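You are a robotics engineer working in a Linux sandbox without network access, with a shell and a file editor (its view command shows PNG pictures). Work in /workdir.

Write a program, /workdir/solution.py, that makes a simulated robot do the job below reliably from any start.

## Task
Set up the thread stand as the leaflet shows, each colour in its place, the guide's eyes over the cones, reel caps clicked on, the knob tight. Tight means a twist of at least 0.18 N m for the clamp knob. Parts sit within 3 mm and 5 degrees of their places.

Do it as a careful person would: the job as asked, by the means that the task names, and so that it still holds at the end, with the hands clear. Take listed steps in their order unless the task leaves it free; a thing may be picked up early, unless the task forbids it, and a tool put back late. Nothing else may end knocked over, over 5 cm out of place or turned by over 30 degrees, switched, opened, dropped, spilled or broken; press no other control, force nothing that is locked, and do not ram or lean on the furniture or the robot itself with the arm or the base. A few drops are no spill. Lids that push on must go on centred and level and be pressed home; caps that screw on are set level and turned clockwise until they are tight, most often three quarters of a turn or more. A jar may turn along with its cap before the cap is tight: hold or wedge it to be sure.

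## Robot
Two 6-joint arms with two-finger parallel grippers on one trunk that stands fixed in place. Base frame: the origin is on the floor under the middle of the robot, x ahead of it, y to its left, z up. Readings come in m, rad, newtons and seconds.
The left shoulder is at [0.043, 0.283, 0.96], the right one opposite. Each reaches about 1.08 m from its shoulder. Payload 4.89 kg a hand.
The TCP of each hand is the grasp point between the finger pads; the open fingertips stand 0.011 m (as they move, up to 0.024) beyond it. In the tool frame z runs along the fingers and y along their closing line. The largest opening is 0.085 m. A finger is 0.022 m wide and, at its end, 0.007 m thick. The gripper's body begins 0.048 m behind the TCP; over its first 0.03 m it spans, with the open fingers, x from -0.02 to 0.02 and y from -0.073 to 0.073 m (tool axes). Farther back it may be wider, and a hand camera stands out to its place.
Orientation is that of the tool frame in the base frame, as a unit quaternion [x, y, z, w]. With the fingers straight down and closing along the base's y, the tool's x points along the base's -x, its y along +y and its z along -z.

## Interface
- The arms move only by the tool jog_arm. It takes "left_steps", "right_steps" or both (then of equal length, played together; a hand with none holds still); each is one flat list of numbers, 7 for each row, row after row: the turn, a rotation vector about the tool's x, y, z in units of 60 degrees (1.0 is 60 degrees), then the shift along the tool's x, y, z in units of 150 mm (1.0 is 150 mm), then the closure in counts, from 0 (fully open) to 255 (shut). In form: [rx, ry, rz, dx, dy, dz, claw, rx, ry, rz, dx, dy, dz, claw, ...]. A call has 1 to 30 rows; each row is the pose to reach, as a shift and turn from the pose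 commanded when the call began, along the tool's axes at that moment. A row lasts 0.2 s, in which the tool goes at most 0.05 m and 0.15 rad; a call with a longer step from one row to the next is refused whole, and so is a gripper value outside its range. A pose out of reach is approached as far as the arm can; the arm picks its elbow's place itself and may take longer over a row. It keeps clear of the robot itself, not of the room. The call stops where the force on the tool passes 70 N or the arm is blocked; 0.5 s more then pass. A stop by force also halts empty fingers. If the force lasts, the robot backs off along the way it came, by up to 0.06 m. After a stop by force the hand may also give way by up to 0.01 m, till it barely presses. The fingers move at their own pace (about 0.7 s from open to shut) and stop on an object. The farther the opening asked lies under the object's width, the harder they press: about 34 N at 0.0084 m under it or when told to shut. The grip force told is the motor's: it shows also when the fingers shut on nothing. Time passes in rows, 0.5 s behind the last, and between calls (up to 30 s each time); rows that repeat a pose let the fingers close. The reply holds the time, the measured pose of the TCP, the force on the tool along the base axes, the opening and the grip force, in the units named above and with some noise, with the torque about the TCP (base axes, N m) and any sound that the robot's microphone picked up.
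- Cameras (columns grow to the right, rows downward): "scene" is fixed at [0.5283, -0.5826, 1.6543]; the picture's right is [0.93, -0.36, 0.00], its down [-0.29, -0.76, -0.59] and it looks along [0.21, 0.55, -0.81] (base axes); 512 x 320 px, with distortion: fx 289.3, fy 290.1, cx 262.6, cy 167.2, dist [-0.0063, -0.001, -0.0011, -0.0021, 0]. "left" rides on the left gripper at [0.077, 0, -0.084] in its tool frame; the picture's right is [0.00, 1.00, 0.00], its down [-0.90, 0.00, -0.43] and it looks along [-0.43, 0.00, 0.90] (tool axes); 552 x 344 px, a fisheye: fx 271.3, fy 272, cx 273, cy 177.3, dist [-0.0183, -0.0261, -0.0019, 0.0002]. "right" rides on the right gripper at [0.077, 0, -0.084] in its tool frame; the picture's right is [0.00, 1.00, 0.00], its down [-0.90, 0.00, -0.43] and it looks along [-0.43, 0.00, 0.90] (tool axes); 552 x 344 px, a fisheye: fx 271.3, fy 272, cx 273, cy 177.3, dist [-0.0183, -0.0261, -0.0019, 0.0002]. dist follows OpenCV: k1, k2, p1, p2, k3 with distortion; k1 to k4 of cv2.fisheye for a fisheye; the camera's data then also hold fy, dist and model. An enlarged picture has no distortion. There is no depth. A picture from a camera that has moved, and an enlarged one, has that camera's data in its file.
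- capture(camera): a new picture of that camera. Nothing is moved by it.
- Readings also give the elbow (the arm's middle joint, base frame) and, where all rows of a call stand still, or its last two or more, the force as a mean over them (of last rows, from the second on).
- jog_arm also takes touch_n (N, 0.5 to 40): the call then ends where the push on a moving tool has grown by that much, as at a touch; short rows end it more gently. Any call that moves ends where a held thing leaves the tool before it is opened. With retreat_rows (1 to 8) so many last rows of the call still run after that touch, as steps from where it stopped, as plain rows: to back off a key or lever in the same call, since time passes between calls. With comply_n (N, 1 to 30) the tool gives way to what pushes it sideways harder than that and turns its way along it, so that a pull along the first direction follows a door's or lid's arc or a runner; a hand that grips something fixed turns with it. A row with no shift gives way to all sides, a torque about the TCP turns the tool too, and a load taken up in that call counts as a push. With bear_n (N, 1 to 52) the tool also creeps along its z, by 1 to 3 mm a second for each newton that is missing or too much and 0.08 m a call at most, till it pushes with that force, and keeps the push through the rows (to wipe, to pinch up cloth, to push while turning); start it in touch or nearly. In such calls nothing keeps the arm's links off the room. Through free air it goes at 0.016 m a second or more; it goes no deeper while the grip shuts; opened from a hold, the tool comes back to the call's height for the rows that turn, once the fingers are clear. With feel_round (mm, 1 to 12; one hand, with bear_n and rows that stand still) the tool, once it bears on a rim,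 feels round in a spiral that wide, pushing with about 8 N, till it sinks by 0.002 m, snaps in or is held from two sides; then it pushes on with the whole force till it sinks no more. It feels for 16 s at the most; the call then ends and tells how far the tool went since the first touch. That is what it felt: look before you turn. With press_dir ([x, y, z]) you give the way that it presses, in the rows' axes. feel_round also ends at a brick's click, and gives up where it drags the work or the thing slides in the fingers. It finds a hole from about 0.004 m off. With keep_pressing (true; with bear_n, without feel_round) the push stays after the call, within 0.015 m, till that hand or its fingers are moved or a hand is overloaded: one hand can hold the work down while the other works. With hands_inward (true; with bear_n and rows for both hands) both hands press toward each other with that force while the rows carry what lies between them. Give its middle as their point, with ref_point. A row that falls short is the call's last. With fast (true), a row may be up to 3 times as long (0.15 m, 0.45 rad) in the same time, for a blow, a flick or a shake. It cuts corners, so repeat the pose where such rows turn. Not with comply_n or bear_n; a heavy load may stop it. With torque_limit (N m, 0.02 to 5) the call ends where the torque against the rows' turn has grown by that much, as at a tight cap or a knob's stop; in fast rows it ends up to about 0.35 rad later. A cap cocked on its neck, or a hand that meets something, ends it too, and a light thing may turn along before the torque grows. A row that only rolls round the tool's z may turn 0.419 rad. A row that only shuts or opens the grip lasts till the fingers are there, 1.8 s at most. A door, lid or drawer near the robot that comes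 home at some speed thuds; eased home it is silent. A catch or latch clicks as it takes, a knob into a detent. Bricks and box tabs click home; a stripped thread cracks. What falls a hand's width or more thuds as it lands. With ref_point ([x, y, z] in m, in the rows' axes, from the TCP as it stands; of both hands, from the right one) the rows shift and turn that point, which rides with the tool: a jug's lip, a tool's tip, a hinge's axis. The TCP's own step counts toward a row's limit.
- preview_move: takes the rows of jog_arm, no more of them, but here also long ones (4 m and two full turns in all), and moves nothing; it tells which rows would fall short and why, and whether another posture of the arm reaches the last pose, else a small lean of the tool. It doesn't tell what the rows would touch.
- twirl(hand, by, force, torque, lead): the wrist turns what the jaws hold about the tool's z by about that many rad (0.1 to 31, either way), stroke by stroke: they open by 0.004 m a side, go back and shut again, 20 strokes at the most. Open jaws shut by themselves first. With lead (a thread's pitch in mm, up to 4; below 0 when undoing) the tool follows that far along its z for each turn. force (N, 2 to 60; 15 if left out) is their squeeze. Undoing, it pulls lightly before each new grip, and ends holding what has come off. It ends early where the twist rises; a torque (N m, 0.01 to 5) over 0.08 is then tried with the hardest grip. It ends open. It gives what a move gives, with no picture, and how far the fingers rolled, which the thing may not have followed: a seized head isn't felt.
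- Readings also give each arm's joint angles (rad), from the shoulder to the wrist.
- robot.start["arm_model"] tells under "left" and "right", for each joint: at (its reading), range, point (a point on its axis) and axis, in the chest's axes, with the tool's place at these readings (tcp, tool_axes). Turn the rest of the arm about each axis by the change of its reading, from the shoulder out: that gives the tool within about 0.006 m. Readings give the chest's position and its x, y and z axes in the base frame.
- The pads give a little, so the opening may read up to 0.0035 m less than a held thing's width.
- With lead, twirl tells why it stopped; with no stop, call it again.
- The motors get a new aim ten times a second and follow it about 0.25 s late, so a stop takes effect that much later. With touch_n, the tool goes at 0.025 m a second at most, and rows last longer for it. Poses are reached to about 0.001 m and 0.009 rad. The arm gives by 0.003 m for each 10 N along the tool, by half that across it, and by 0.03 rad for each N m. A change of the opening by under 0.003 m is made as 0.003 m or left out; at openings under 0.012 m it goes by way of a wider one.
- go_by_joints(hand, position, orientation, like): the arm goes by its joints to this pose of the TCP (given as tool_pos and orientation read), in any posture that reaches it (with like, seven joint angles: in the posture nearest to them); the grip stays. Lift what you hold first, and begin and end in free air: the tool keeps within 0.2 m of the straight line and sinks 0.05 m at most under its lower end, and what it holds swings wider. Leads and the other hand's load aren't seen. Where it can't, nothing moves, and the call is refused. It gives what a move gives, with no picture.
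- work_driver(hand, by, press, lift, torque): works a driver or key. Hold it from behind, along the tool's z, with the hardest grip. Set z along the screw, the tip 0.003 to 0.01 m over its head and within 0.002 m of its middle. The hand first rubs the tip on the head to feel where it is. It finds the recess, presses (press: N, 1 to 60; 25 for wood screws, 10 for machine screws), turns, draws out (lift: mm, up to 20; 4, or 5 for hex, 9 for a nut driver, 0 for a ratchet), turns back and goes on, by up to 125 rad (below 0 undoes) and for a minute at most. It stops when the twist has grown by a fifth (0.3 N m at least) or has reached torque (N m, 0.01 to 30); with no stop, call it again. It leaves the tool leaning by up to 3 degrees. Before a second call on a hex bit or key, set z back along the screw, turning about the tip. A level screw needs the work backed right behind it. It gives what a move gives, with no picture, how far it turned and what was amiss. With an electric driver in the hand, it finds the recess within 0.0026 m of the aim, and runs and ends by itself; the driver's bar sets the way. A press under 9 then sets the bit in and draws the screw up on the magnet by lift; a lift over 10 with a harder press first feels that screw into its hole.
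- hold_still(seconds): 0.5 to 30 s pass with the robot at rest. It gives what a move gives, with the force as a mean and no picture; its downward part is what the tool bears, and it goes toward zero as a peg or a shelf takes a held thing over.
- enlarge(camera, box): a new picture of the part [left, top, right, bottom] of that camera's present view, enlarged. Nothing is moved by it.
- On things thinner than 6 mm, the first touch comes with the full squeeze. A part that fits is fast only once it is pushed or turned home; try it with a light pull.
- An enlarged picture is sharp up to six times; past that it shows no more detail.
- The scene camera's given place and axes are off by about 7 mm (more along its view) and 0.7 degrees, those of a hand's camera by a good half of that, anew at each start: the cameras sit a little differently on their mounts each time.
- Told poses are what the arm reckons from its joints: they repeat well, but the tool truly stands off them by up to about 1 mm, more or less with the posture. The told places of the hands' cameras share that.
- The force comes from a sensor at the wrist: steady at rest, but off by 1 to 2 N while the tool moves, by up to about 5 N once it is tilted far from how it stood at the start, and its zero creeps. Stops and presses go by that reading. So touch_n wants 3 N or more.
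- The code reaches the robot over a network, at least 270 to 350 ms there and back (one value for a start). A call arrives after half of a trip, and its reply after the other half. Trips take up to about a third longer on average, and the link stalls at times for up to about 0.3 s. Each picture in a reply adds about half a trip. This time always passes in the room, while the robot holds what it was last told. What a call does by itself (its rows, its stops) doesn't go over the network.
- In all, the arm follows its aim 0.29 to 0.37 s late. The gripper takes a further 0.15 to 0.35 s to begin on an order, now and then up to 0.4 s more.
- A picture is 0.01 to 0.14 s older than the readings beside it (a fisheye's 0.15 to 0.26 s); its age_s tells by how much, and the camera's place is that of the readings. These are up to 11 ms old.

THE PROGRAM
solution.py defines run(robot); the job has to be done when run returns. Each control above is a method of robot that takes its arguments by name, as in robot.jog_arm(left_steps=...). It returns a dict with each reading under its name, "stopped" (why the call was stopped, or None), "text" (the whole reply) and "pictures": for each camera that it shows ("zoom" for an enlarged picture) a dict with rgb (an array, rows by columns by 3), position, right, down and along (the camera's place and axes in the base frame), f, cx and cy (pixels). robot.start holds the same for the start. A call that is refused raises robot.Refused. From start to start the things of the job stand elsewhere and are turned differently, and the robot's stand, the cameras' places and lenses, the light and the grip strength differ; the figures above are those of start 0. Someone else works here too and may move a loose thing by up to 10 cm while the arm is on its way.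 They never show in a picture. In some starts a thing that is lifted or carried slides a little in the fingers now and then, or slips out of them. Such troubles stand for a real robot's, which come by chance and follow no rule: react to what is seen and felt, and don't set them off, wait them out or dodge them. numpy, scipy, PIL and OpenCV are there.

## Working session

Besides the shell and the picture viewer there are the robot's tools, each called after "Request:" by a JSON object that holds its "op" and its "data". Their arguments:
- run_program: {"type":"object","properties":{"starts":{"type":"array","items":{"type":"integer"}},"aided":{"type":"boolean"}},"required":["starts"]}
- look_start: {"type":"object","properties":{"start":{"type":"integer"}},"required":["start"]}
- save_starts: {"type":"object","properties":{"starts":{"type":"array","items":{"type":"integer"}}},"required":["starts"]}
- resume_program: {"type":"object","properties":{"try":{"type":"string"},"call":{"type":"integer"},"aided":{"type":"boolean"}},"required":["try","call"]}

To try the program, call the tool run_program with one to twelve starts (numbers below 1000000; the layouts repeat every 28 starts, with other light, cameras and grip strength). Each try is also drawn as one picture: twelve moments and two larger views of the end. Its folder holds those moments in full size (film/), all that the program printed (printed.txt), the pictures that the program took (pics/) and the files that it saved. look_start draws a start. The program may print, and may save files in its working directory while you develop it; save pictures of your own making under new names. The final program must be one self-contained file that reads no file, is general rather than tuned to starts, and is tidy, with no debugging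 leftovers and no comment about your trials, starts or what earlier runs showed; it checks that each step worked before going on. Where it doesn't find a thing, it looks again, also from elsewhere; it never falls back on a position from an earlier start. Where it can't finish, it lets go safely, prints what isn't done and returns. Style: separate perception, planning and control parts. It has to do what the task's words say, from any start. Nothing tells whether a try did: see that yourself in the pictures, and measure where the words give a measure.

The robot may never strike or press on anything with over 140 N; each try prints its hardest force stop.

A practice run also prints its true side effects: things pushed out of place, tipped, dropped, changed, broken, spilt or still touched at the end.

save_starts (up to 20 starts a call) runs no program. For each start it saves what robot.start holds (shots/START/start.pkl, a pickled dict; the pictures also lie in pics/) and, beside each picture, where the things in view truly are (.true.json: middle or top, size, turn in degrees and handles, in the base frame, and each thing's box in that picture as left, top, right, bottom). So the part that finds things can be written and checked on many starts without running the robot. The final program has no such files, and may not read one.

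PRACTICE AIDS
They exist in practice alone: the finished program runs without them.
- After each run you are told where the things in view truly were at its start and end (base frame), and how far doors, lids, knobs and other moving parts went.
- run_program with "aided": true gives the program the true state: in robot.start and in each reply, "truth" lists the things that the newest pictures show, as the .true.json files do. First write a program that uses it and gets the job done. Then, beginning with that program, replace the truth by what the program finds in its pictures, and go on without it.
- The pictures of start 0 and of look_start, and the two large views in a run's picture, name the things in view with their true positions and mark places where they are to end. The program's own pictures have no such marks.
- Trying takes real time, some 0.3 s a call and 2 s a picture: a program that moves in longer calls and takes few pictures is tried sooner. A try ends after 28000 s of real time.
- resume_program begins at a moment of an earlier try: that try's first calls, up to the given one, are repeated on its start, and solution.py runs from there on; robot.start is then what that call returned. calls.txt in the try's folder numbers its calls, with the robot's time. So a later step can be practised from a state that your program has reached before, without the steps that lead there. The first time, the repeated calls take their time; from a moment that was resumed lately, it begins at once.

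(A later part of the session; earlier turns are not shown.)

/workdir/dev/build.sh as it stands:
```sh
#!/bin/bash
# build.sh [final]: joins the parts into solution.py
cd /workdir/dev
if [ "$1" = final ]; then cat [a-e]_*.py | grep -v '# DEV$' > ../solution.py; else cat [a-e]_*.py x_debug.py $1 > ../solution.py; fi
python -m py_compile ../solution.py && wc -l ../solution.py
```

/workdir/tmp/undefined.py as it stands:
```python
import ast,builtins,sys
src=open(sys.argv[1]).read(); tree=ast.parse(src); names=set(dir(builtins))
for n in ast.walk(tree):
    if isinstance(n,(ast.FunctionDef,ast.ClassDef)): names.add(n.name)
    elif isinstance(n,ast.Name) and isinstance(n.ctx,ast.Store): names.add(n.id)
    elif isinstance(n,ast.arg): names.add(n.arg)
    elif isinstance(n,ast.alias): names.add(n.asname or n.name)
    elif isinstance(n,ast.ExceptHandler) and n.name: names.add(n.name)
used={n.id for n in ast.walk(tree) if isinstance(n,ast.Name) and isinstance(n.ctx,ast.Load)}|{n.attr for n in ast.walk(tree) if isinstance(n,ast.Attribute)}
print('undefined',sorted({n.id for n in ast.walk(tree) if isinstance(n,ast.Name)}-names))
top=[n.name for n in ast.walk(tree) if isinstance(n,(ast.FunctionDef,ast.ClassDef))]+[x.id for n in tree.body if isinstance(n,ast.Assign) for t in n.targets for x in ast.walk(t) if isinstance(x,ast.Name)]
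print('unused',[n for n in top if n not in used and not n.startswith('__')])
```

```bash
cd /workdir; sed -n 301,590p dev/c_planning.py; cat dev/d_control.py
```

```text
def lean_cost(tool):
    return ((np.pi - tool.tilt) / (35 * DEG)) ** 2


def toppled_grips(part, heading, awkward):
    """Grips for a toppled part whose top has that heading, each with the line along which the fingers close."""
    grips = [RIGHTING[part.kind][0]] + OTHER_GRIPS.get(part.kind, []) * awkward
    if part.kind == "mast":
        width = 0.010 if abs(part.pose.R[2, 0]) > 0.7 else 0.016
        grips = [Grip(width, 0, grips[0].crossing + shift, cost=abs(shift) / 0.03)
                 for shift in (0, 0.035, -0.035, -0.07, -0.1)[:5 if awkward else 2]]
    cants = (0, -15, 15, -30, 30) if awkward else (0,)
    holds = [(replace(grip, cost=grip.cost + abs(cant) / 7), (yaw_turn(heading) @ turn([cant * DEG, 0, 0]))[:, 1])
             for grip, cant in itertools.product(grips, cants)]
    if awkward and part.kind in LENGTHS and part.pose.R[2, 2] > -0.5:
        holds.append((Grip(LENGTHS[part.kind], 0, LENGTHS[part.kind] / 2, cost=2), part.pose.R[:, 2]))
    return holds + [(grip.narrowed(), closing) for grip, closing in holds if awkward]


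def toppled_grasps(part, points, awkward):
    """Ways to take a toppled part, cheapest first: plans that lack their end, and the heading of the part's top."""
    axis, floor = part.pose.R[:, 2], part.skin()[:, 2].min() + 0.0012
    headings = AZIMUTHS[::3] if axis[2] < -0.95 else [np.arctan2(axis[1], axis[0])]
    holds = [(heading, *hold) for heading in headings for hold in toppled_grips(part, heading, awkward)]
    grasps = []
    for (heading, grip, closing), hand, side in itertools.product(holds, HANDS, (1, -1)):
        body, point, tip = Body(hand, grip.to_take), part.pose.apply(grip.point), fingertip(grip.width)
        level = unit(np.cross(side * closing, -UP))
        for lean in LEANS:
            axes = np.column_stack([level, side * closing, np.cross(level, side * closing)]) @ turn([0, lean, 0])
            depth = max(body.depth(Pose(R=axes)), Body(hand, grip.width).depth(Pose(R=axes)))
            deepest = tip - (point[2] - depth - floor) / axes[2, 2]
            for beyond in {min(deepest, past) for past in (0.009, 0.003, -0.001)[:2 + awkward] if deepest > -0.004}:
                tool = Pose(point + (beyond - tip) * axes[:, 2], axes)
                take = station(body, part, part.pose.inverse() * tool, LIFT / (1 + awkward), points)
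                if take:
                    cost = grip.cost + take.cost + lean_cost(tool) + (0.009 - beyond) / 0.008
                    grasps.append((Plan(cost, part, None, hand, grip, take.tool, take.tool, 0.0), heading))
    return sorted(grasps, key=lambda pair: pair[0].cost)[:60 if awkward else None]


def plan_turning(grasps, goals, points):
    """The cheapest way to leave a toppled part at one of the goals: (spot, heading, tilt, cost)."""
    best = None
    for grasp, heading in grasps:
        part, body = grasp.part, Body(grasp.hand, grasp.grip.to_leave)
        headed = yaw_turn(-heading) @ part.pose.R
        upright = turn([0, -np.arctan2(headed[0, 2], headed[2, 2]), 0]) @ headed
        for tilt in {goal[2] for goal in goals}:
            lying = resting(part.kind, turn([0, tilt, 0]) @ upright, BOUNDS[part.kind].centre, np.zeros(2), 0.0)
            tool = lying * grasp.take
            drop = max(body.depth(tool) - tool.p[2] + 0.001, 0)
            own_cost = grasp.cost + lean_cost(tool) + (drop / 0.004) ** 2
            for spot, yaw, _, extra in (goal for goal in goals if goal[2] == tilt):
                cost = own_cost + extra
                if drop > 0.01 or tool.R[2, 2] > -0.5 or (best and cost >= best.cost):
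                    continue
                seat = Pose(spot, yaw_turn(yaw)) * lying.raised(drop)
                put = station(body, Thing(part.kind, seat), grasp.take, LIFT, points)
                if put:
                    best = cheapest([best, replace(grasp, cost=cost + put.cost, place=Place(part.kind, None, seat))])
    return best


def plan_righting(grasps, place, spots, things):
    """The cheapest way to stand a toppled part up in one grip: the mast in its socket, others on a spot."""
    points = skin_and_shade(things)
    if place.kind != "mast":
        tilts = np.linspace(0, RIGHTING[place.kind][1], 3) * DEG
        return plan_turning(grasps, [(spot, yaw, tilt, 0.7 * (tilt / tilts[-1]) ** 2)
                                     for spot in spots for yaw in AZIMUTHS[::2] for tilt in tilts], points)
    plans = []
    for grasp, _ in grasps:
        square = np.abs(grasp.take.R[:, 1]).max() > 0.99
        steep = grasp.take.R[2, 2] < -0.55 and foot_sight(grasp.take) < 7 * DEG
        put = square and steep and plan_put(grasp.hand, grasp.grip, grasp.take, place, 0.0, things, points)
        if put:
            plans.append(replace(grasp, cost=grasp.cost + put.cost + lean_cost(put.tool), place=place, put=put.tool))
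    return cheapest(plans)


def plan_recovery(part, place, things, top, awkward=False):
    """The next move for a toppled part: standing it up, or else laying it where that can be done."""
    others = [thing for thing in things if thing is not part]
    points, tilt = skin_and_shade(others), RESTING_TILTS[part.kind][0] * DEG
    spots = [spot.seat.p for spot in free_spots(part, things, top)]
    grasps = toppled_grasps(part, points, awkward)
    best = plan_righting(grasps, place, spots, others)
    if best and best.cost < 10:
        return best
    for spot, yaw in itertools.product(spots[:3], AZIMUTHS[::4]):
        first = plan_turning(grasps, [(spot, yaw, tilt, 0.0), (spot, yaw, max(tilt, 100 * DEG), 1.0)], points)
        if first and not (best and 0.5 * first.cost + 6 >= best.cost):
            laid = Thing(part.kind, first.place.seat)
            onward = plan_righting(toppled_grasps(laid, points, False), place, [spot], others)
            best = cheapest([best, onward and replace(first, cost=0.5 * first.cost + onward.cost + 2)])
    return best if best or awkward else plan_recovery(part, place, things, top, awkward=True)


def plan_fitting(parts, place, things, top):
    """The cheapest way to bring one of the upright parts to its place: at once, or else to a better spot first."""
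    drops = (0, 0.02) if place.kind.endswith(("reel", "holder")) else (0,)

    def direct(part, others):
        return cheapest(plan_transfer(part, place, others, drop) for drop in drops)

    best = cheapest(direct(part, things) for part in parts)
    if place.kind == "mast" or (best and best.cost < 5):
        return best
    for part in parts:
        for spot in free_spots(part, things, top):
            onward = direct(Thing(part.kind, spot.seat), [thing for thing in things if thing is not part])
            first = onward and plan_transfer(part, spot, things)
            if first:
                best = cheapest([best, replace(first, cost=0.5 * first.cost + onward.cost + 2)])
    return best


def plan_clearing(parts, loose, things, top):
    """A way to put aside the loose part that stands nearest to one of the parts, and so may be in the way."""
    gaps = [(min(other.distance(part.skin()).min() for part in parts), other) for other in loose
            if other not in parts and other.kind in GRIPS and other.kind != "mast" and not other.toppled]
    for gap, other in sorted(gaps, key=lambda pair: pair[0]):
        for spot in free_spots(other, things, top) if gap < 0.045 else ():
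            plan = plan_transfer(other, spot, things)
            if plan:
                return plan
    return None


def plan_step(place, loose, things, top):
    """The next move toward getting one of the loose parts to the place; one that has fallen goes first."""
    parts = [part for part in loose if part.kind == place.kind]
    for part in parts:
        recovery = part.toppled and part.kind in RIGHTING and plan_recovery(part, place, things, top)
        if recovery:
            return recovery
    upright = [part for part in parts if not part.toppled]
    on_base = [part for part in upright if part.pose.p[2] > TABLE_HEIGHT + 0.7 * PLATE_TOP]
    return parts and (plan_fitting(on_base, place, things, top) or plan_fitting(upright, place, things, top)
                      or plan_clearing(parts, loose, things, top))


def replan_put(plan, held, place, things, top):
    """A new way to set down a part that is in the fingers already: at its place, or else on the table."""
    tool_in_part, points = held.pose.inverse(), skin_and_shade(things)
    goals = [(place, 0.0), (place, plan.drop)] if place and place.kind == held.kind else []
    if held.kind != "mast" or not goals:
        goals += [(spot, 0.0) for spot in free_spots(plan.part, things, top)]
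    for goal, drop in goals:
        put = plan_put(plan.hand, plan.grip, tool_in_part, goal, drop, things, points)
        if put:
            return replace(plan, place=goal, put=put.tool, drop=drop)
    raise Setback(f"there is no way to set the {held.kind} down")


@dataclass
class Strokes:
    """How the knob is screwed down: from this tool pose (in the knob's frame), clockwise by `sweep`."""
    cost: float
    hand: str
    tool: Pose
    sweep: float


def plan_strokes(knob, things):
    """The hand and the lean with which the knob can be turned far in each stroke."""
    points = skin_of(thing for thing in things if thing.kind not in ("knob", "mast"))
    knob, grip, options = Thing("knob", Pose(knob.pose.p)), KNOB_GRIP, []
    for hand, lean in itertools.product(HANDS, np.arange(0, 46, 5) * DEG):
        body = Body(hand, grip.to_take)
        stations = [station(body, knob, grip.tool(azimuth, lean), LIFT, points) for azimuth in AZIMUTHS]
        for first, steps in itertools.product(range(len(stations)), range(4, 16)):
            swept = [stations[first - i] for i in range(steps + 1)]
            if all(swept):
                sweep = steps * AZIMUTHS[1]
                cost = max(s.cost for s in swept) + (lean / (35 * DEG)) ** 2 + np.pi / sweep
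                options.append(Strokes(cost, hand, swept[0].tool, sweep))
    return cheapest(options)


def glide(start, goal, pace=0.045, spin=None):
    """Poses along a straight way, a row apart. The tool turns about the vertical by `spin` in all."""
    if spin is None:
        spin = wrap(azimuth_of(goal) - azimuth_of(start))
    rest = turn_vector(yaw_turn(-spin) @ goal.R @ start.R.T)
    angle = np.hypot(spin, np.linalg.norm(rest)) if abs(rest[2]) < 0.02 else abs(spin) + np.linalg.norm(rest)
    count = int(np.ceil(max(np.linalg.norm(goal.p - start.p) / pace, angle / 0.135, 1e-6)))
    return [Pose(start.p + share * (goal.p - start.p), yaw_turn(share * spin) @ turn(share * rest) @ start.R)
            for share in np.arange(1, count + 1) / count]


def within_reach(hand, tool, spare=0.008):
    """The pose, drawn back toward the shoulder as far as the arm needs."""
    inward = unit(np.array([ARM_AXIS[0], SIDE[hand] * ARM_AXIS[1], tool.p[2]]) - tool.p)
    for _ in range(6):
        missing = spare - Posture(hand, tool).spare
        if missing <= 0:
            break
        tool = tool.shifted((missing + 0.001) * inward)
    return tool


def route_margin(body, start, poses, points):
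    """By how much a way keeps the gap that it should: a small one straight over its ends, else a wide one."""
    ends = [(end, min(0.5 * body.room(end, points), 0.004)) for end in (start, poses[-1])]
    margin, last, roll = np.inf, start, Posture(body.hand, start).roll
    for pose in poses:
        for tool in glide(last, pose, 0.016):
            posture = Posture(body.hand, tool)
            if posture.spare < 0.002 or abs(posture.roll) > ROLL_LIMIT + 0.07 or abs(posture.roll - roll) > 1:
                return -np.inf
            wanted = min([0.022] + [gap + 0.5 * np.linalg.norm((tool.p - end.p)[:2])
                                    + 0.1 * np.linalg.norm(tool.R - end.R) for end, gap in ends])
            margin, roll = min(margin, body.room(tool, points, posture) - wanted), posture.roll
        last = pose
    return margin


def plan_route(body, start, goal, things, headroom):
    """A way up, across and down again; across, nothing hangs lower than `headroom` over the table."""
    points = skin_of(things)
    lowest = TABLE_HEIGHT + headroom + max(body.depth(start), body.depth(goal))
    short = wrap(azimuth_of(goal) - azimuth_of(start))
    best = (-0.012, None)
    for extra in (0, 0.03, 0.06, 0.1, 0.14, 0.19):
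        over_start, over_goal = (end.raised(max(lowest + extra - end.p[2], 0)) for end in (start, goal))
        for spin in (short, short - np.copysign(2 * np.pi, short)):
            legs = (glide(start, over_start, 0.03) + [over_start] + glide(over_start, over_goal, 0.042, spin)
                    + [over_goal] + glide(over_goal, goal, 0.03))
            poses = [within_reach(body.hand, pose) for pose in legs]
            margin = route_margin(body, start, poses, points)
            if margin >= 0:
                return poses
            if margin > best[0]:
                best = (margin, poses)
    if best[1] is None:
        raise Setback("there is no free way for the hand")
    return best[1]


def viewpoint(target, distance, azimuth, lean):
    """The tool pose from which the camera has `target` in the middle of what the hand leaves free."""
    axes = tool_axes(azimuth, lean)
    sight = np.array([-np.sin(16 * DEG), 0, np.cos(16 * DEG)])
    return Pose(target - axes @ (CAMERA_PLACE + distance * sight), axes)


def vantage_points(hand, target, things, subject=None):
    """Two tool poses, well apart, with a close view of `target` that nothing but the subject blocks."""
    body, points, options = Body(hand, WIDEST), skin_and_shade(things), []
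    for distance, lean, azimuth in itertools.product((0.25, 0.31, 0.39), np.array([10, -5, 25]) * DEG, AZIMUTHS[::2]):
        tool = viewpoint(target, distance, azimuth, lean)
        posture, sight = Posture(hand, tool), unit(tool.apply(CAMERA_PLACE) - target)
        if posture.holds(0.02) and body.room(tool, points, posture) > 0.03:
            ray = target + np.arange(0.02, distance, 0.006)[:, None] * sight
            gap = min(thing.distance(ray).min() for thing in things if thing is not subject)
            cost = distance / 0.08 + abs(lean - 10 * DEG) + 0.2 * abs(posture.roll) + max(0.02 - gap, 0) / 0.005
            options.append((cost, sight, tool))
    chosen = []
    for _, sight, tool in sorted(options, key=lambda option: option[0]):
        if all(sight @ other < np.cos(27 * DEG) for other, _ in chosen):
            chosen.append((sight, tool))
    return [tool for _, tool in chosen[:2]]


def descent(top, bottom, marks):
    """Heights, a row apart, that pass the marks slowly."""
    heights = [top]
    while heights[-1] > bottom:
        near = min(abs(heights[-1] - mark) for mark in marks) < 0.008
        heights.append(max(heights[-1] - (0.0016 if near else 0.005), bottom))
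    return heights[1:]


def search_pattern(azimuth):
    """Level shifts: none, then two rings. Those along the camera's view, where a picture tells least, come first."""
    shifts = [np.zeros(3)]
    for radius, count in ((0.0012, 6), (0.0023, 12)):
        angles = sorted(np.arange(count) * 360 / count - 180, key=lambda angle: min(angle % 180, -angle % 180))
        shifts += [radius * yaw_turn(azimuth + angle * DEG)[:, 0] for angle in angles]
    return shifts


# ======================================================================================
# Control
# ======================================================================================

WIDE, MEDIUM = (103, 0, 443, 340), (143, 0, 403, 260)  # parts of a hand camera's picture


class Arm:
    """One arm with its gripper and camera. Rows count from the commanded pose, so that is kept track of."""

    def __init__(self, robot, hand):
        self.robot, self.hand = robot, hand
        self.reply = robot.start
        self.aim = self.tool
        self.claw = 0
        self.mount = np.zeros(6)
        self.held = None

    def reading(self, name):
        return np.array(self.reply[f"{self.hand}_{name}"], float)

    @property
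    def tool(self):
        return Pose(self.reading("tool_pos"), Rotation.from_quat(self.reading("orientation")).as_matrix())

    @property
    def opening(self):
        return float(self.reading("opening"))

    @property
    def load(self):
        """The held thing where it is now."""
        return Thing(self.held.kind, self.tool * self.held.pose)

    @property
    def body(self):
        return Body(self.hand, max(self.opening, WIDEST * (1 - self.claw / 255)), self.held)

    def set_opening(self, opening):
        """Takes effect with the next rows."""
        self.claw = float(np.clip(255 * (1 - opening / WIDEST), 0, 255))

    def rows(self, poses):
        steps = []
        for pose in poses:
            step = self.aim.inverse() * pose
            steps += [*turn_vector(step.R) / (60 * DEG), *step.p / 0.15, self.claw]
        return {f"{self.hand}_steps": [float(value) for value in steps]}

    def take_reply(self, reply, asked, free):
        """Notes a reply. In free air the aim is drawn toward the measured pose, so that it cannot drift."""
        self.reply = reply
        error = asked.inverse() * self.tool
        astray = np.linalg.norm(error.p) > 0.002 or np.linalg.norm(turn_vector(error.R)) > 0.015
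        share = 1.0 if reply["stopped"] or (free and astray) else 0.15 * free
        self.aim = asked * Pose(share * error.p, turn(share * turn_vector(error.R)))

    def follow(self, poses, free=True, **options):
        """Goes through the poses, a row each; tells why the arm stopped, if it did."""
        rows, last = [], self.aim
        for pose in poses:
            rows += glide(last, pose, 0.049)
            last = pose
        while rows:
            turned = [np.linalg.norm(turn_vector(self.aim.R.T @ row.R)) > 2.9 for row in rows[:28]]
            count = turned.index(True) if any(turned) else len(turned)
            part, rows = rows[:count], rows[count:]
            self.take_reply(self.robot.jog_arm(**self.rows(part), **options), part[-1], free)
            note("  jog", self.hand, len(part), {k: v for k, v in options.items() if k != "press_dir"}, (self.reply["stopped"] or "")[:110], "t", self.reply.get("t"), "p", self.tool.p, "off", 1000 * (self.tool.p - part[-1].p), "F", self.reading("contact_force"), "M", self.reading("moment"), "open %.4f" % self.opening, [l for l in self.reply["text"].splitlines() if l.startswith("heard")])  # DEV
            if self.reply["stopped"]:
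                return self.reply["stopped"]
        return None

    def move(self, poses):
        """Goes along a way through free air and comes to rest."""
        stopped = self.follow(poses + poses[-1:])
        if stopped:
            raise Setback(f"the {self.hand} arm was stopped: {stopped}")

    def grip(self, opening):
        """Opens or shuts the fingers where the hand stands."""
        self.set_opening(opening)
        self.follow([self.aim], free=False)

    def feel_along(self, poses, force):
        """Goes along a straight way till something is touched; tells whether it was."""
        start, way = self.aim, poses[-1].p - self.aim.p
        if not self.follow(poses, free=False, touch_n=force):
            return False
        if "measured" not in self.reply["stopped"]:
            self.aim = Pose(start.p + way * (way @ (self.tool.p - start.p)) / (way @ way), self.aim.R)
        return True

    def approach(self, goal):
        """Goes straight to the goal, where nothing should be in the way."""
        if self.feel_along(glide(self.aim, goal, 0.005), 4.5):
            raise Setback(f"the {self.hand} hand touched something on its way")

    def bear_down(self, force, spiral):
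        """Pushes down with that force and feels round for the way in."""
        down = [float(value) for value in self.aim.R.T @ -UP]
        self.follow([self.aim] * 4, free=False, bear_n=force, feel_round=spiral, press_dir=down)
        self.aim = self.tool

    def swing(self, axis, angle, pace, **options):
        """Turns the hand about an upright axis; tells why it stopped, if it did."""
        count = int(np.ceil(abs(angle) / pace))
        rows = [self.aim.nudged([0, 0, 0, 0, 0, angle * (i + 1) / count], Pose(axis)) for i in range(count)]
        return self.follow(rows, free=False, **options)

    def twist(self, axis):
        """The torque on the tool about an upright axis."""
        return self.reading("moment")[2] + np.cross(self.tool.p - axis, self.reading("contact_force"))[2]

    def wrench(self, axis, angle, torque):
        """Shuts the fingers and turns by `angle` at most, in steps; tells whether `torque` was met at rest."""
        self.follow([self.aim] * 3, free=False)
        unloaded, way, left = self.twist(axis), np.sign(angle), abs(angle)
        self.grip(0)
        while True:
            met = way * (unloaded - self.twist(axis))
            note("wrench left %.1f met %.3f az %.1f" % (left / DEG, met, azimuth_of(self.tool) / DEG))  # DEV
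            if met >= torque or left <= 0:
                return met >= torque
            step = min(np.clip(7 * (torque - met), 0.8, 2.0) * DEG, left)
            self.follow([self.aim.nudged([0, 0, 0, 0, 0, way * step], Pose(axis))] * 3, free=False)
            left -= step

    def rise(self, height, pace=0.015):
        self.move([within_reach(self.hand, pose) for pose in glide(self.aim, self.aim.raised(height), pace)])

    def heard(self, sound):
        return any(sound in line for line in self.reply["text"].splitlines() if line.startswith("heard"))

    def look(self, box=WIDE, past_load=False):
        picture = self.robot.enlarge(camera=self.hand, box=list(box))["pictures"]["zoom"]
        view = View(picture, self.tool, self.opening, self.mount, self.held if past_load else None)
        keep_view(self, view)  # DEV
        return view
```

```bash
cd /workdir; sed -n 1,290p dev/e_job.py
```

```text
# ======================================================================================
# The job
# ======================================================================================

OVER_PARTS, OVER_MAST = 0.135, 0.25  # heights over the table that clear the loose parts, and the mast
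ATTEMPTS, MOST_MOVES = 9, 6
SEATED = 0.003  # a part that stops no higher than this over its seat is home
TIGHT, GENTLE = 0.34, 0.07  # N m: what the knob is tightened with, and what cannot loosen it
MOST_TURNS = 11
# Sets of views of the table: the camera's place (y toward the hand's own side), azimuth and lean in degrees.
LOOKOUTS = [[((0.56, 0.14, 1.25), 0, 14), ((0.56, 0.42, 1.25), 0, 14)],
            [((0.72, 0.52, 1.22), -65, 4), ((0.66, 0.08, 1.22), 35, 0)],
            [((0.68, 0.32, 1.20), -20, 20), ((0.50, 0.25, 1.20), 10, -5)]]


class Job:
    """What is known of the table, and the steps that change it."""

    def __init__(self, robot):
        self.arms = {hand: Arm(robot, hand) for hand in HANDS}
        self.busy = None
        self.things = []
        self.filled = {}  # the part that is mounted at each place
        self.top = None
        self.plan = None
        self.wary = True
        self.trouble_spot = None
        JOB.append(self); self.info = ""  # DEV

    def one(self, kind):
        return next((thing for thing in self.things if thing.kind == kind), None)

    @property
    def mounted(self):
        return list(self.filled.values())

    @property
    def loose(self):
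        return [thing for thing in self.things if thing.kind != "base" and thing not in self.mounted]

    @property
    def holding(self):
        return next((arm for arm in self.arms.values() if arm.held), None)

    # ---- Getting about

    def travel(self, arm, goal, headroom=OVER_MAST):
        arm.move(plan_route(arm.body, arm.aim, goal, self.things, headroom))

    def park(self, arm):
        self.travel(arm, Pose([0.42, SIDE[arm.hand] * 0.5, 1.12], tool_axes(0, 0)))

    def engage(self, hand):
        """Gives that arm, after the other one has got out of its way."""
        if self.busy not in (None, hand):
            self.park(self.arms[self.busy])
        self.busy = hand
        return self.arms[hand]

    # ---- Looking

    def overview(self, lookouts):
        views = []
        for hand in sorted(HANDS[::-1], key=lambda hand: hand != self.busy):
            arm = self.engage(hand)
            for place, azimuth, lean in lookouts:
                axes = tool_axes(SIDE[hand] * azimuth * DEG, lean * DEG)
                goal = Pose(np.array(place) * [1, SIDE[hand], 1] - axes @ CAMERA_PLACE, axes)
                if arm.held:
                    goal = goal.raised(max(TABLE_HEIGHT + OVER_MAST + arm.body.depth(goal) - goal.p[2], 0))
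                else:
                    arm.set_opening(WIDEST)
                self.travel(arm, within_reach(hand, goal))
                views.append(arm.look(past_load=True))
        return views

    def close_views(self, base):
        views = []
        for hand in sorted(HANDS, key=lambda hand: hand != self.busy):
            arm = self.engage(hand)
            for distance in (0.34, 0.38, 0.42, 0.46):
                goal = within_reach(hand, viewpoint(base.pose.p, distance, -SIDE[hand] * 85 * DEG, 10 * DEG))
                if arm.body.room(goal, skin_of(self.things)) > 0.04:
                    break
            self.travel(arm, goal)
            views.append(arm.look(MEDIUM))
        return views

    def survey(self):
        """Calibrates the cameras on the base, finds the kit and reads the leaflet; gives the places in order."""
        mounts = [arm.mount for arm in self.arms.values()]
        for lookouts in [LOOKOUTS[0]] + LOOKOUTS:
            for mount in mounts:
                mount[:] = 0
            views = self.overview(lookouts)
            self.top = table_top(views)
            base = find_base(views, self.top)
            if not base or calibrate(base, views, mounts) < 0.7:
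                continue
            self.things = [base]
            self.take_stock(views)
            support = calibrate(base, views + self.close_views(base), mounts, self.things[1:])
            say("calibrated %.2f" % support, base.pose.p, "%.1f" % (base.pose.yaw / DEG), mm(mounts[0]), mm(mounts[1]))  # DEV
            if support > 0.78:
                break
        else:
            raise Setback("the base could not be made out")
        for lookouts in LOOKOUTS[1:] + [None]:
            self.take_stock(views)
            leaflet = self.one("leaflet")
            cones = leaflet and read_colours(leaflet, views, CONE_COLOURS, CONE_DRAWINGS)
            reels = leaflet and read_colours(leaflet, views, REEL_COLOURS, REEL_DRAWINGS)
            if cones and reels and not self.missing():
                return assembly_places(cones, reels)
            say("survey again:", self.missing(), cones, reels)  # DEV
            if lookouts:
                views = views[-4:] * bool(self.missing()) + self.overview(lookouts)
        raise Setback(f"not made out: {', '.join(self.missing()) or 'the colours on the leaflet'}")

    def missing(self):
        """The kinds of which fewer are accounted for than the kit has."""
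        known = [thing.kind for thing in self.things] + [arm.held.kind for arm in self.arms.values() if arm.held]
        return [kind for kind, count in EXPECTED.items() for _ in range(count - known.count(kind))]

    def look_closely(self, target, subject=None):
        arm = self.engage("left" if target[1] > 0 else "right")
        arm.set_opening(WIDEST)
        views = []
        for tool in vantage_points(arm.hand, target, self.things, subject):
            self.travel(arm, tool, OVER_PARTS)
            views.append(arm.look())
        return views

    def examine(self, kind, trace):
        """Takes a close look at a patch that may be a part of that kind, however it lies; tells whether it is."""
        fit = locate_fallen(kind, trace, self.look_closely(trace.p), self.things)
        thing = Thing(kind, fit.pose)
        say("   examined", kind, "sup %.2f" % fit.support, fit.count, fit.pose.p, "tilt %.0f" % (fit.pose.tilt / DEG))  # DEV
        if fit.support > 0.6 and fit.count > 70 and not overlaps(thing, self.things):
            self.things.append(thing)
        return thing in self.things

    def take_stock(self, views, closely=False):
        """Keeps the loose things that are still where they were, and looks for the others.

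        Parts that may have fallen over are told from afar by their colour alone and then looked at `closely`.
        """
        for thing in self.loose:
            fit = locate_loose(thing, views, self.things)
            if fit.support > least_support(thing.kind):
                thing.pose = fit.pose
            elif fit.count > 20:
                self.things.remove(thing)
        for kind in dict.fromkeys(self.missing()):
            if kind == "mast" and self.one("block"):
                fit = locate_mast(self.one("block").pose.raised(MAST_IN_BLOCK), views, self.things)
                self.things += [Thing(kind, fit.pose)] * int(fit.support > least_support(kind))
            elif kind != "mast" and not (closely and kind in FALLEN):
                self.things += find(kind, self.missing().count(kind), views, self.things, self.top)
        for kind in [kind for kind in self.missing() if closely and kind in FALLEN]:
            likeliest = traces(kind, views, self.things, self.top, self.trouble_spot)[:3]
            any(self.examine(kind, trace) for trace in likeliest)
        for t in self.things: note("   ", t.kind, t.pose.p, "%.0f" % (t.pose.yaw / DEG))  # DEV

    def look_round(self, wanted):
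        """Looks over the table anew, from other places too as long as something is not found."""
        for lookouts in LOOKOUTS:
            views = self.overview(lookouts)
            base = self.one("base")
            fit = locate_loose(base, views, self.things)
            if fit.support < 0.7:
                found = find_base(views, self.top, base, self.mounted)
                fit = locate_loose(found, views, []) if found else fit
            self.move_base(fit.pose)
            self.take_stock(views, closely=not self.holding)
            say("   looked round: base %.2f" % fit.support, "missing", self.missing())  # DEV
            if fit.support > 0.45 and not set(self.missing()) - {"block", "leaflet"}:
                return
        if wanted in self.missing() and not any(thing.kind == wanted for thing in self.loose):
            raise Failure(f"the {wanted} is not to be found")

    def move_base(self, pose):
        base = self.one("base")
        for thing in self.mounted:
            thing.pose = pose * base.pose.inverse() * thing.pose
        base.pose = pose

    def track(self, kind, view, hiding=()):
        """Brings the pose of a host up to date."""
        host = self.one(kind)
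        yaws = np.arange(-7, 8) * DEG if kind == "guide" else (0.0,)
        fit = fit_pose(host, [view], self.things + list(hiding), HOST_SPREADS[kind], 0.005, yaws)
        note("track", kind, show(fit, host.pose))  # DEV
        if fit.count < 20:
            return
        if fit.support < 0.5:
            raise Setback(f"the {kind} is not where it was")
        if kind == "base":
            self.move_base(fit.pose)
        else:
            host.pose = fit.pose

    def watch(self, view, place, hiding=()):
        """Objects if something has turned up near where the hand is going."""
        area = strangers(view, self.things + list(hiding), place, self.top)
        if area: note("strangers", area * 1e6)  # DEV
        if self.wary and area > 0.0004:
            raise Setback("something has been moved")

    # ---- Taking a part

    def refit(self, part, view):
        fit = locate_loose(part, [view], self.things)
        note("refit", part.kind, show(fit, part.pose))  # DEV
        if fit.count < (60 if part.toppled else 20):
            return
        if fit.support < least_support(part.kind) - 0.1 * part.toppled:
            self.things.remove(part)
            raise Setback(f"the {part.kind} is not where it was")
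        turned = abs(wrap(fit.pose.yaw - part.pose.yaw)) > 1
        part.pose = fit.pose
        if turned:
            raise Setback(f"the {part.kind} stands the other way round")

    def take(self, plan):
        arm, part = self.engage(plan.hand), plan.part
        arm.set_opening(plan.grip.to_take)
        grasp = part.pose * plan.take
        lowest = grasp.p[2] - arm.body.depth(grasp)
        over, high = part.skin()[:, 2].max() + 0.02 - lowest, TABLE_HEIGHT + OVER_PARTS - lowest
        self.travel(arm, within_reach(arm.hand, grasp.raised(max(over, high))), OVER_PARTS)
        view = arm.look()
        self.refit(part, view)
        self.watch(view, part.middle)
        if high > over + 0.02:
            arm.move(glide(arm.aim, within_reach(arm.hand, (part.pose * plan.take).raised(over)), 0.02))
            self.refit(part, arm.look(MEDIUM))
        grasp = part.pose * plan.take
        arm.move(glide(arm.aim, within_reach(arm.hand, grasp.raised(over - 0.012))))
        arm.approach(grasp)
        arm.grip(0)
        if not -0.004 < arm.opening - plan.grip.width < 0.003:
            arm.grip(plan.grip.to_take)
            raise Setback(f"the fingers did not close on the {part.kind}")
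        in_hand = arm.tool.inverse() * part.pose
        arm.held = Thing(part.kind, in_hand.shifted([0, -in_hand.apply(plan.grip.point)[1], 0]))
        self.things.remove(part)
        self.plan = plan
        seat = plan.place.pose(self.things)
        on_host = np.linalg.norm((part.pose.p - seat.p)[:2]) < 0.01
        arm.rise(max(LIFT * (0.5 + 0.5 * (part.kind == "mast")),
                     on_host * (seat.p[2] + plan.place.rise + 0.01 - part.pose.p[2])), 0.01)

    # ---- Putting it in its place

    def still_holds(self, arm):
        if arm.held and arm.opening < self.plan.grip.width - 0.005:
            arm.held = None
        return arm.held is not None

    def sight(self, arm, place, height_known=False):
        """Looks at the part in the fingers and at its host; gives the tool's pose that seats the part."""
        if not self.still_holds(arm):
            raise Setback(f"the {place.kind} has slipped from the fingers")
        view = arm.look()
        fit = locate_held(arm.held, view, self.things, height_known)
        note("held", place.kind, show(fit, arm.load.pose), "in tool", mm(view.tool.local(fit.pose.p) - arm.held.pose.p))  # DEV
        if fit.support > 0.45:
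            arm.held.pose = view.tool.inverse() * fit.pose
        if place.host:
            self.track(place.host, view, [arm.load])
        seat, yaw = place.pose(self.things).p, arm.load.pose.yaw
        self.watch(view, seat, [arm.load])
        if place.host and place.kind in PERIODS:
            yaw += wrap(self.one("base").pose.yaw - yaw, PERIODS[place.kind])
        return Pose(seat, yaw_turn(yaw)) * arm.held.pose.inverse()

    def lower(self, arm, goal, top, bottom, marks, force=5.0):
        """Lowers the part from `top` toward `bottom` over its seat till it touches; gives the height reached."""
        arm.feel_along([goal.raised(height) for height in descent(top, bottom, marks)], force)
        return arm.tool.p[2] - goal.p[2]

    def enter(self, arm, place, goal, bottom):
        """Sets the part onto its host, trying beside the aim where it meets the rim; gives the height reached."""
        for tries, shift in enumerate([np.zeros(3)] + search_pattern(azimuth_of(goal))):
            aim, top = goal.shifted(shift), max(place.rise + 0.004, arm.aim.p[2] - goal.p[2])
            arm.move([aim.raised(top)])
            height = self.lower(arm, aim, top, bottom, (place.rise, bottom + 0.006))
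```

```bash
cd /workdir; sed -n 291,570p dev/e_job.py; cat dev/x_debug.py dev/x_exp8.py
```

```text
            note("enter", tries, mm(shift), "height", mm(height))  # DEV
            if not place.host or height < place.rise - BITES.get(place.kind, 0.006):
                self.tries = tries  # DEV
                return goal, height
            if tries:
                arm.rise(0.004)
            else:
                goal = self.sight_again(arm, place, place.rise - height)
        raise Setback(f"the {place.kind} does not go on")

    def sight_again(self, arm, place, higher):
        """The part has met its host's top, which tells that it is so much higher in the fingers than was thought."""
        arm.held.pose = arm.tool.inverse() * slide_along_sight(arm.load.pose, arm.tool, higher)
        arm.rise(HOVER)
        arm.move([arm.aim.shifted(self.sidestep(place))])
        return self.sight(arm, place, height_known=True)

    def sidestep(self, place):
        """The guide would hide the mast, so it is looked at from beside it."""
        return -0.035 * self.one("base").pose.R[:, 1] * (place.host == "mast")

    def press_home(self, arm, place, goal, height):
        """Brings a part that is on its host the rest of the way down."""
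        if place.kind == "cap":
            for force in (15, 24, 32):
                arm.bear_down(force, 4)
                if arm.heard("snap"):
                    return
            raise Setback("the cap does not click on")
        for _ in range(3):
            if height < SEATED + self.plan.drop:
                return
            arm.aim = arm.tool
            eased = Pose([*arm.aim.p[:2], goal.p[2]], arm.aim.R)
            height = self.lower(arm, eased, height, self.plan.drop or -0.006, (0,), 8.0)
            note("press", mm(height))  # DEV
        if height > place.rise - 0.015 and place.kind == "mast":
            raise Setback("the mast does not go down")

    def let_go(self, arm, pose):
        """Leaves the part, which should now be at that pose, and lifts the hand clear of it."""
        part = Thing(arm.held.kind, pose)
        arm.grip(self.plan.grip.to_leave)
        arm.aim, arm.held = arm.tool, None
        self.things.append(part)
        arm.rise(max(part.skin()[:, 2].max() + 0.02 - (arm.aim.p[2] - arm.body.depth(arm.aim)), 0.02))
        return part

    def put(self, arm):
        """Sets the held part down as planned; gives it, and whether it was felt to reach its seat."""
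        plan, place = self.plan, self.plan.place
        hover = (place.pose(self.things) * plan.put).raised(place.hover)
        self.travel(arm, hover.shifted(self.sidestep(place)), OVER_PARTS)
        goal = self.sight(arm, place)
        goal, height = self.enter(arm, place, goal, plan.drop or -0.007)
        first = height  # DEV
        if place.host and place.kind != "knob":
            self.press_home(arm, place, goal, height)
        self.info = "%s %s%d tries %d h %.1f>%.1f" % (place.kind, arm.hand[0], round(np.arcsin(-plan.take.R[2, 0]) / DEG), self.tries, 1000 * first, 1000 * (arm.tool.p[2] - goal.p[2]))  # DEV
        felt_home = arm.tool.p[2] - goal.p[2] < SEATED
        return self.let_go(arm, goal * arm.held.pose), felt_home

    def turn_over(self, arm):
        """Sets a part that had toppled down in its new way, and looks how it has settled."""
        goal = self.plan.place.seat * self.plan.put
        self.travel(arm, goal.raised(HOVER), OVER_PARTS)
        self.lower(arm, goal, HOVER, -0.002, (0,), 4.0)
        part = self.let_go(arm, arm.load.pose)
        self.things.remove(part)
        heading = np.arctan2(part.pose.R[1, 2], part.pose.R[0, 2])
        if not self.examine(part.kind, Pose(part.pose.apply(FALLEN[part.kind][1] * UP), yaw_turn(heading))):
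            raise Setback(f"the {part.kind} has not stayed where it was set down")

    def confirm(self, part, place, views, felt_home):
        """Counts the part as mounted if the views show it in its place; gives where they show it, if anywhere."""
        for view in views:
            self.track("base", view)
        seat = Pose(place.pose(self.things).p, part.pose.R)
        fit = locate_seated(Thing(part.kind, seat), place.rise, views, [t for t in self.things if t is not part])
        off = seat.inverse() * fit.pose
        say(self.info, "| sup %.2f" % fit.support, fit.count, mm(off.p), "tilt %.1f yaw %.1f" % (off.tilt / DEG, off.yaw / DEG))  # DEV
        self.info = "again"  # DEV
        if fit.count < 25 or fit.support < (least_support(part.kind) if felt_home else 0.68):
            return None
        highest = 0.01 if part.kind in ("knob", "mast") else SEATED + 0.002 * felt_home
        if np.linalg.norm(off.p[:2]) < 0.004 and off.p[2] < highest and off.tilt < 5 * DEG:
            part.pose = fit.pose if part.kind == "guide" else place.pose(self.things)
            self.filled[place] = part
        return fit.pose

    def examine_place(self, part, place, felt_home=False):
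        """Takes a close look at a part that is thought to be at its place: it sits, is stuck or is not there."""
        shown = self.confirm(part, place, self.look_closely(part.middle, part), felt_home)
        if not shown:
            self.things.remove(part)
        elif place not in self.filled:
            part.pose = shown

    def check(self, arm, part, place, felt_home):
        """Looks whether the part sits in its place, from elsewhere too if that leaves doubt."""
        self.confirm(part, place, [arm.look()], felt_home)
        if place not in self.filled:
            self.examine_place(part, place, felt_home)
        if place not in self.filled:
            raise Setback(f"the {part.kind} does not sit in its place")

    def fit_part(self, place):
        """One try at a step of the leaflet; the part may have to be stood up or brought nearer first."""
        for moves in itertools.count():
            if place in self.filled:
                return
            if moves == MOST_MOVES:
                raise Setback(f"the {place.kind} could not be brought to its place")
            if not self.holding:
                plan = plan_step(place, self.loose, self.things, self.top)
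                if not plan:
                    raise Setback(f"there is no way to bring the {place.kind} to its place")
                note("==", place.kind, plan.hand, "cost %.1f" % plan.cost, plan.grip, plan.drop, plan.place.host)  # DEV
                self.take(plan)
            elif not self.plan.turning:
                self.plan = replan_put(self.plan, self.holding.held, place, self.things, self.top)
            arm = self.engage(self.plan.hand)
            if self.plan.turning:
                self.turn_over(arm)
                continue
            part, felt_home = self.put(arm)
            if self.plan.place is place:
                self.check(arm, part, place, felt_home)
            else: say("staged", self.info)  # DEV

    # ---- The knob

    def inspect_knob(self, arm, place):
        """Looks at the top of the mast; gives the knob's height over the guide and the guide's turn on the base."""
        view, knob = arm.look(), self.one("knob")
        self.track("base", view)
        self.track("guide", view)
        seat = Pose(self.one("guide").pose.apply(GUIDE_TOP * UP))
        fit = locate_seated(Thing("knob", seat), 0.01, [view], [t for t in self.things if t is not knob])
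        note("knob", show(fit, seat))  # DEV
        if fit.support < least_support("knob"):
            del self.filled[place]
            raise Setback("the knob is not on the mast")
        knob.pose = Pose([*(seat.p + fit.pose.p)[:2] / 2, seat.p[2]])
        say("knob height %.1f, guide askew %.1f" % (1000 * (fit.pose.p[2] - seat.p[2]), wrap(self.one("guide").pose.yaw - self.one("base").pose.yaw) / DEG))  # DEV
        return fit.pose.p[2] - seat.p[2], wrap(self.one("guide").pose.yaw - self.one("base").pose.yaw)

    def go_to_knob(self, place):
        """Brings the open hand over the knob; gives the arm and the strokes that it can make there."""
        self.fit_part(place)
        strokes = plan_strokes(self.one("knob"), self.things)
        if not strokes:
            raise Setback("there is no way to turn the knob")
        arm = self.engage(strokes.hand)
        arm.set_opening(KNOB_GRIP.to_take)
        self.travel(arm, (Pose(self.one("knob").pose.p) * strokes.tool).raised(LIFT), OVER_PARTS)
        return arm, strokes

    def straddle_knob(self, arm, strokes):
        """Lowers the open fingers round the knob; gives its axis and the tool's pose."""
        axis = self.one("knob").pose.p
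        start = Pose(axis) * strokes.tool
        arm.move([start.raised(0.026)])
        arm.approach(start)
        return axis, start

    def tighten(self, place):
        """Screws the knob down stroke by stroke; once it binds, it is wrenched tight."""
        arm, strokes = self.go_to_knob(place)
        binding = self.inspect_knob(arm, place)[0] < 0.0015
        axis, start = self.straddle_knob(arm, strokes)
        turned, limit = 0.0, 0.55 * TIGHT
        while not (binding and arm.wrench(axis, -20 * DEG, TIGHT)):
            if binding:
                limit = min(limit + 0.1 * TIGHT, TIGHT)
            else:
                arm.grip(0)
            if abs(arm.opening - KNOB_GRIP.width) > 0.004 or turned > MOST_TURNS * 2 * np.pi:
                arm.grip(KNOB_GRIP.to_take)
                raise Setback("the knob does not get tight")
            binding = not binding and bool(arm.swing(axis, -strokes.sweep, 0.13, torque_limit=limit))
            swept = wrap(azimuth_of(start) - azimuth_of(arm.tool))
            turned += swept
            note("stroke %.0f" % (swept / DEG), binding)  # DEV
            arm.grip(KNOB_GRIP.width + 0.012)
            arm.swing(axis, swept, 0.135)
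            arm.follow([start])
        say("tight after %.2f turns" % (turned / 2 / np.pi))  # DEV
        arm.grip(KNOB_GRIP.to_take)
        arm.rise(LIFT)
        if self.inspect_knob(arm, place)[0] > 0.0035:
            raise Setback("the knob is not down on the guide")

    def straighten(self, place):
        """Tightening turns the guide as far as the mast has play; the mast is turned back, with little torque."""
        arm, strokes = self.go_to_knob(place)
        askew = self.inspect_knob(arm, place)[1]
        for _ in range(3):
            if abs(askew) < 1.5 * DEG:
                return
            axis, start = self.straddle_knob(arm, strokes)
            play_used_up = arm.wrench(axis, -askew, GENTLE)
            arm.grip(KNOB_GRIP.to_take)
            arm.move([start.raised(LIFT)])
            askew = self.inspect_knob(arm, place)[1]
            if play_used_up and abs(askew) < 3 * DEG:
                return
        if abs(askew) > 4 * DEG:
            raise Setback("the guide stands askew")

    # ---- The whole

    def persist(self, action, place):
        """Does a step; after a setback it frees the hand, looks over the table and tries again."""
        for attempt in range(ATTEMPTS):
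            self.wary = attempt == 0
            try:
                if attempt:
                    self.back_off()
                    self.look_for_lost(place)
                    self.look_round(place.kind)
                return action(place)
            except Setback as setback:
                print(f"{place.kind}: {setback}")
                note("SETBACK", setback)  # DEV
        raise Failure(f"the {place.kind} could not be fitted")

    def back_off(self):
        arm = self.arms[self.busy]
        self.still_holds(arm)
        arm.aim, self.trouble_spot = arm.tool, arm.tool.p
        arm.follow([within_reach(arm.hand, pose) for pose in glide(arm.aim, arm.aim.raised(LIFT), 0.01)])

    def look_for_lost(self, place):
        """A part that is lost right over its place may have dropped into it."""
        seat = place.pose(self.things).p
        if place.kind in self.missing() and not self.holding and np.linalg.norm((self.trouble_spot - seat)[:2]) < 0.05:
            self.things.append(Thing(place.kind, Pose(seat, self.one("base").pose.R)))
            self.examine_place(self.things[-1], place)

    def withdraw(self):
        """Sets down what a hand still holds, and takes the hands away."""
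        for arm in sorted(self.arms.values(), key=lambda arm: arm.hand != self.busy):
            if self.still_holds(arm) and self.plan.turning:
                self.turn_over(self.engage(arm.hand))
            elif arm.held:
                self.wary = False
                self.plan = replan_put(self.plan, arm.held, None, self.things, self.top)
                self.put(self.engage(arm.hand))
        if self.busy:
            self.park(self.arms[self.busy])


def run(robot):
    job = Job(robot)
    to_do = ["find the kit"]
    try:
        places = job.survey()
        steps = [(f"fit the {place.kind}", job.fit_part, place) for place in places]
        steps += [("tighten the knob", job.tighten, places[-1]), ("straighten the guide", job.straighten, places[-1])]
        to_do = [name for name, _, _ in steps]
        for _, action, place in steps:
            job.persist(action, place)
            to_do.pop(0)
    except (Setback, Failure, robot.Refused) as reason:
        print(f"Stopped: {reason}. Not done: {', '.join(to_do)}.")
    try:
        job.withdraw()
    except (Setback, robot.Refused) as reason:
        print(f"The hands could not be taken away: {reason}.")
    if not to_do:
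        print("The thread stand is set up.")


import pickle, time
np.set_printoptions(precision=4, suppress=True, linewidth=250)
LOG = open("log.txt", "w")
VIEWS = []
def note(*a):
    print(*a, file=LOG, flush=True)
def say(*a):
    note('SAY', *a)
def keep_view(arm, view):
    VIEWS.append(dict(hand=arm.hand, tool=(view.tool.p, view.tool.R), opening=view.opening, mount=arm.mount.copy(), told=view.told.p,
                      held=arm.held and (arm.held.kind, arm.held.pose.p, arm.held.pose.R),
                      things=[(t.kind, t.pose.p, t.pose.R) for t in JOB[0].things]))
    note("  view", len(VIEWS) - 1, "t", arm.reply.get("t"))
    pickle.dump(VIEWS, open("views.pkl", "wb"))
JOB = []
def mm(v): return np.round(1000 * np.asarray(v), 1)
def show(fit, ref):
    d = ref.inverse() * fit.pose
    return "sup %.2f n %d shift %s turn %s" % (fit.support, fit.count, mm(fit.pose.p - ref.p), np.round(turn_vector(fit.pose.R @ ref.R.T) / DEG, 1))


_follow, _take, _survey = Arm.follow, Job.take, Job.survey
DROP = {"kinds": None, "rows": None, "rng": None}
TRUTHS = []
def survey(self):
    places = _survey(self)
    seed = int(1e4 * abs(self.one("base").pose.p[0])) + SEED
    rng = DROP["rng"] = np.random.default_rng(seed)
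    DROP["kinds"] = list(rng.choice(KINDS, COUNT, replace=False))
    say("will drop", [str(k) for k in DROP["kinds"]])
    return places
def take(self, plan):
    _take(self, plan)
    if plan.part.kind in DROP["kinds"] and not plan.part.toppled:
        DROP["kinds"].remove(plan.part.kind)
        DROP["rows"] = DROP["rng"].uniform(0.2, 0.7)
def follow(self, poses, free=True, **options):
    if self.held and DROP["rows"] is not None and len(poses) > 5:
        share, DROP["rows"] = DROP["rows"], None
        _follow(self, poses[:max(1, int(share * len(poses)))], free)
        say("DROP", self.held.kind, "share %.2f" % share, self.load.pose.p)
        self.set_opening(self.opening + 0.012); _follow(self, [self.aim] * 3, False)
        self.set_opening(0); _follow(self, [self.aim], False)
        r = self.robot.capture(camera="scene"); T = r.get("truth") or []
        if isinstance(T, dict): T = T.get("things", T)
        TRUTHS.append((self.held.kind, len(VIEWS), T)); pickle.dump(TRUTHS, open("truths.pkl", "wb"))
        for t in T:
            if t.get("tilt", 0) > 8: say("   lies:", t["name"], t["centre"], t["tilt"])
        return "the held thing left the tool"
    return _follow(self, poses, free, **options)
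Arm.follow, Job.take, Job.survey = follow, take, survey
KINDS = ["mast", "holder", "green reel", "purple reel", "cap", "cushion", "guide", "knob"]
COUNT, SEED = 4, 2
Job.tighten = Job.straighten = lambda self, place: None
```

```bash
cd /workdir; dev/build.sh final; python tmp/undefined.py solution.py; awk 'length>120 {print FILENAME": "FNR": "length}' solution.py; ls runs/025_start10 runs/025_start10/film | head -40
```

```text
2214 ../solution.py
undefined []
unused ['run']
solution.py: 889: 121
runs/025_start10:
calls.txt
film
film.png
log.txt
pics
printed.txt
solution.py
truths.pkl
views.pkl

runs/025_start10/film:
00_0s.png
01_48s.png
02_84s.png
03_147s.png
04_214s.png
05_307s.png
06_482s.png
07_665s.png
08_825s.png
09_954s.png
10_1118s.png
11_1294s.png
```

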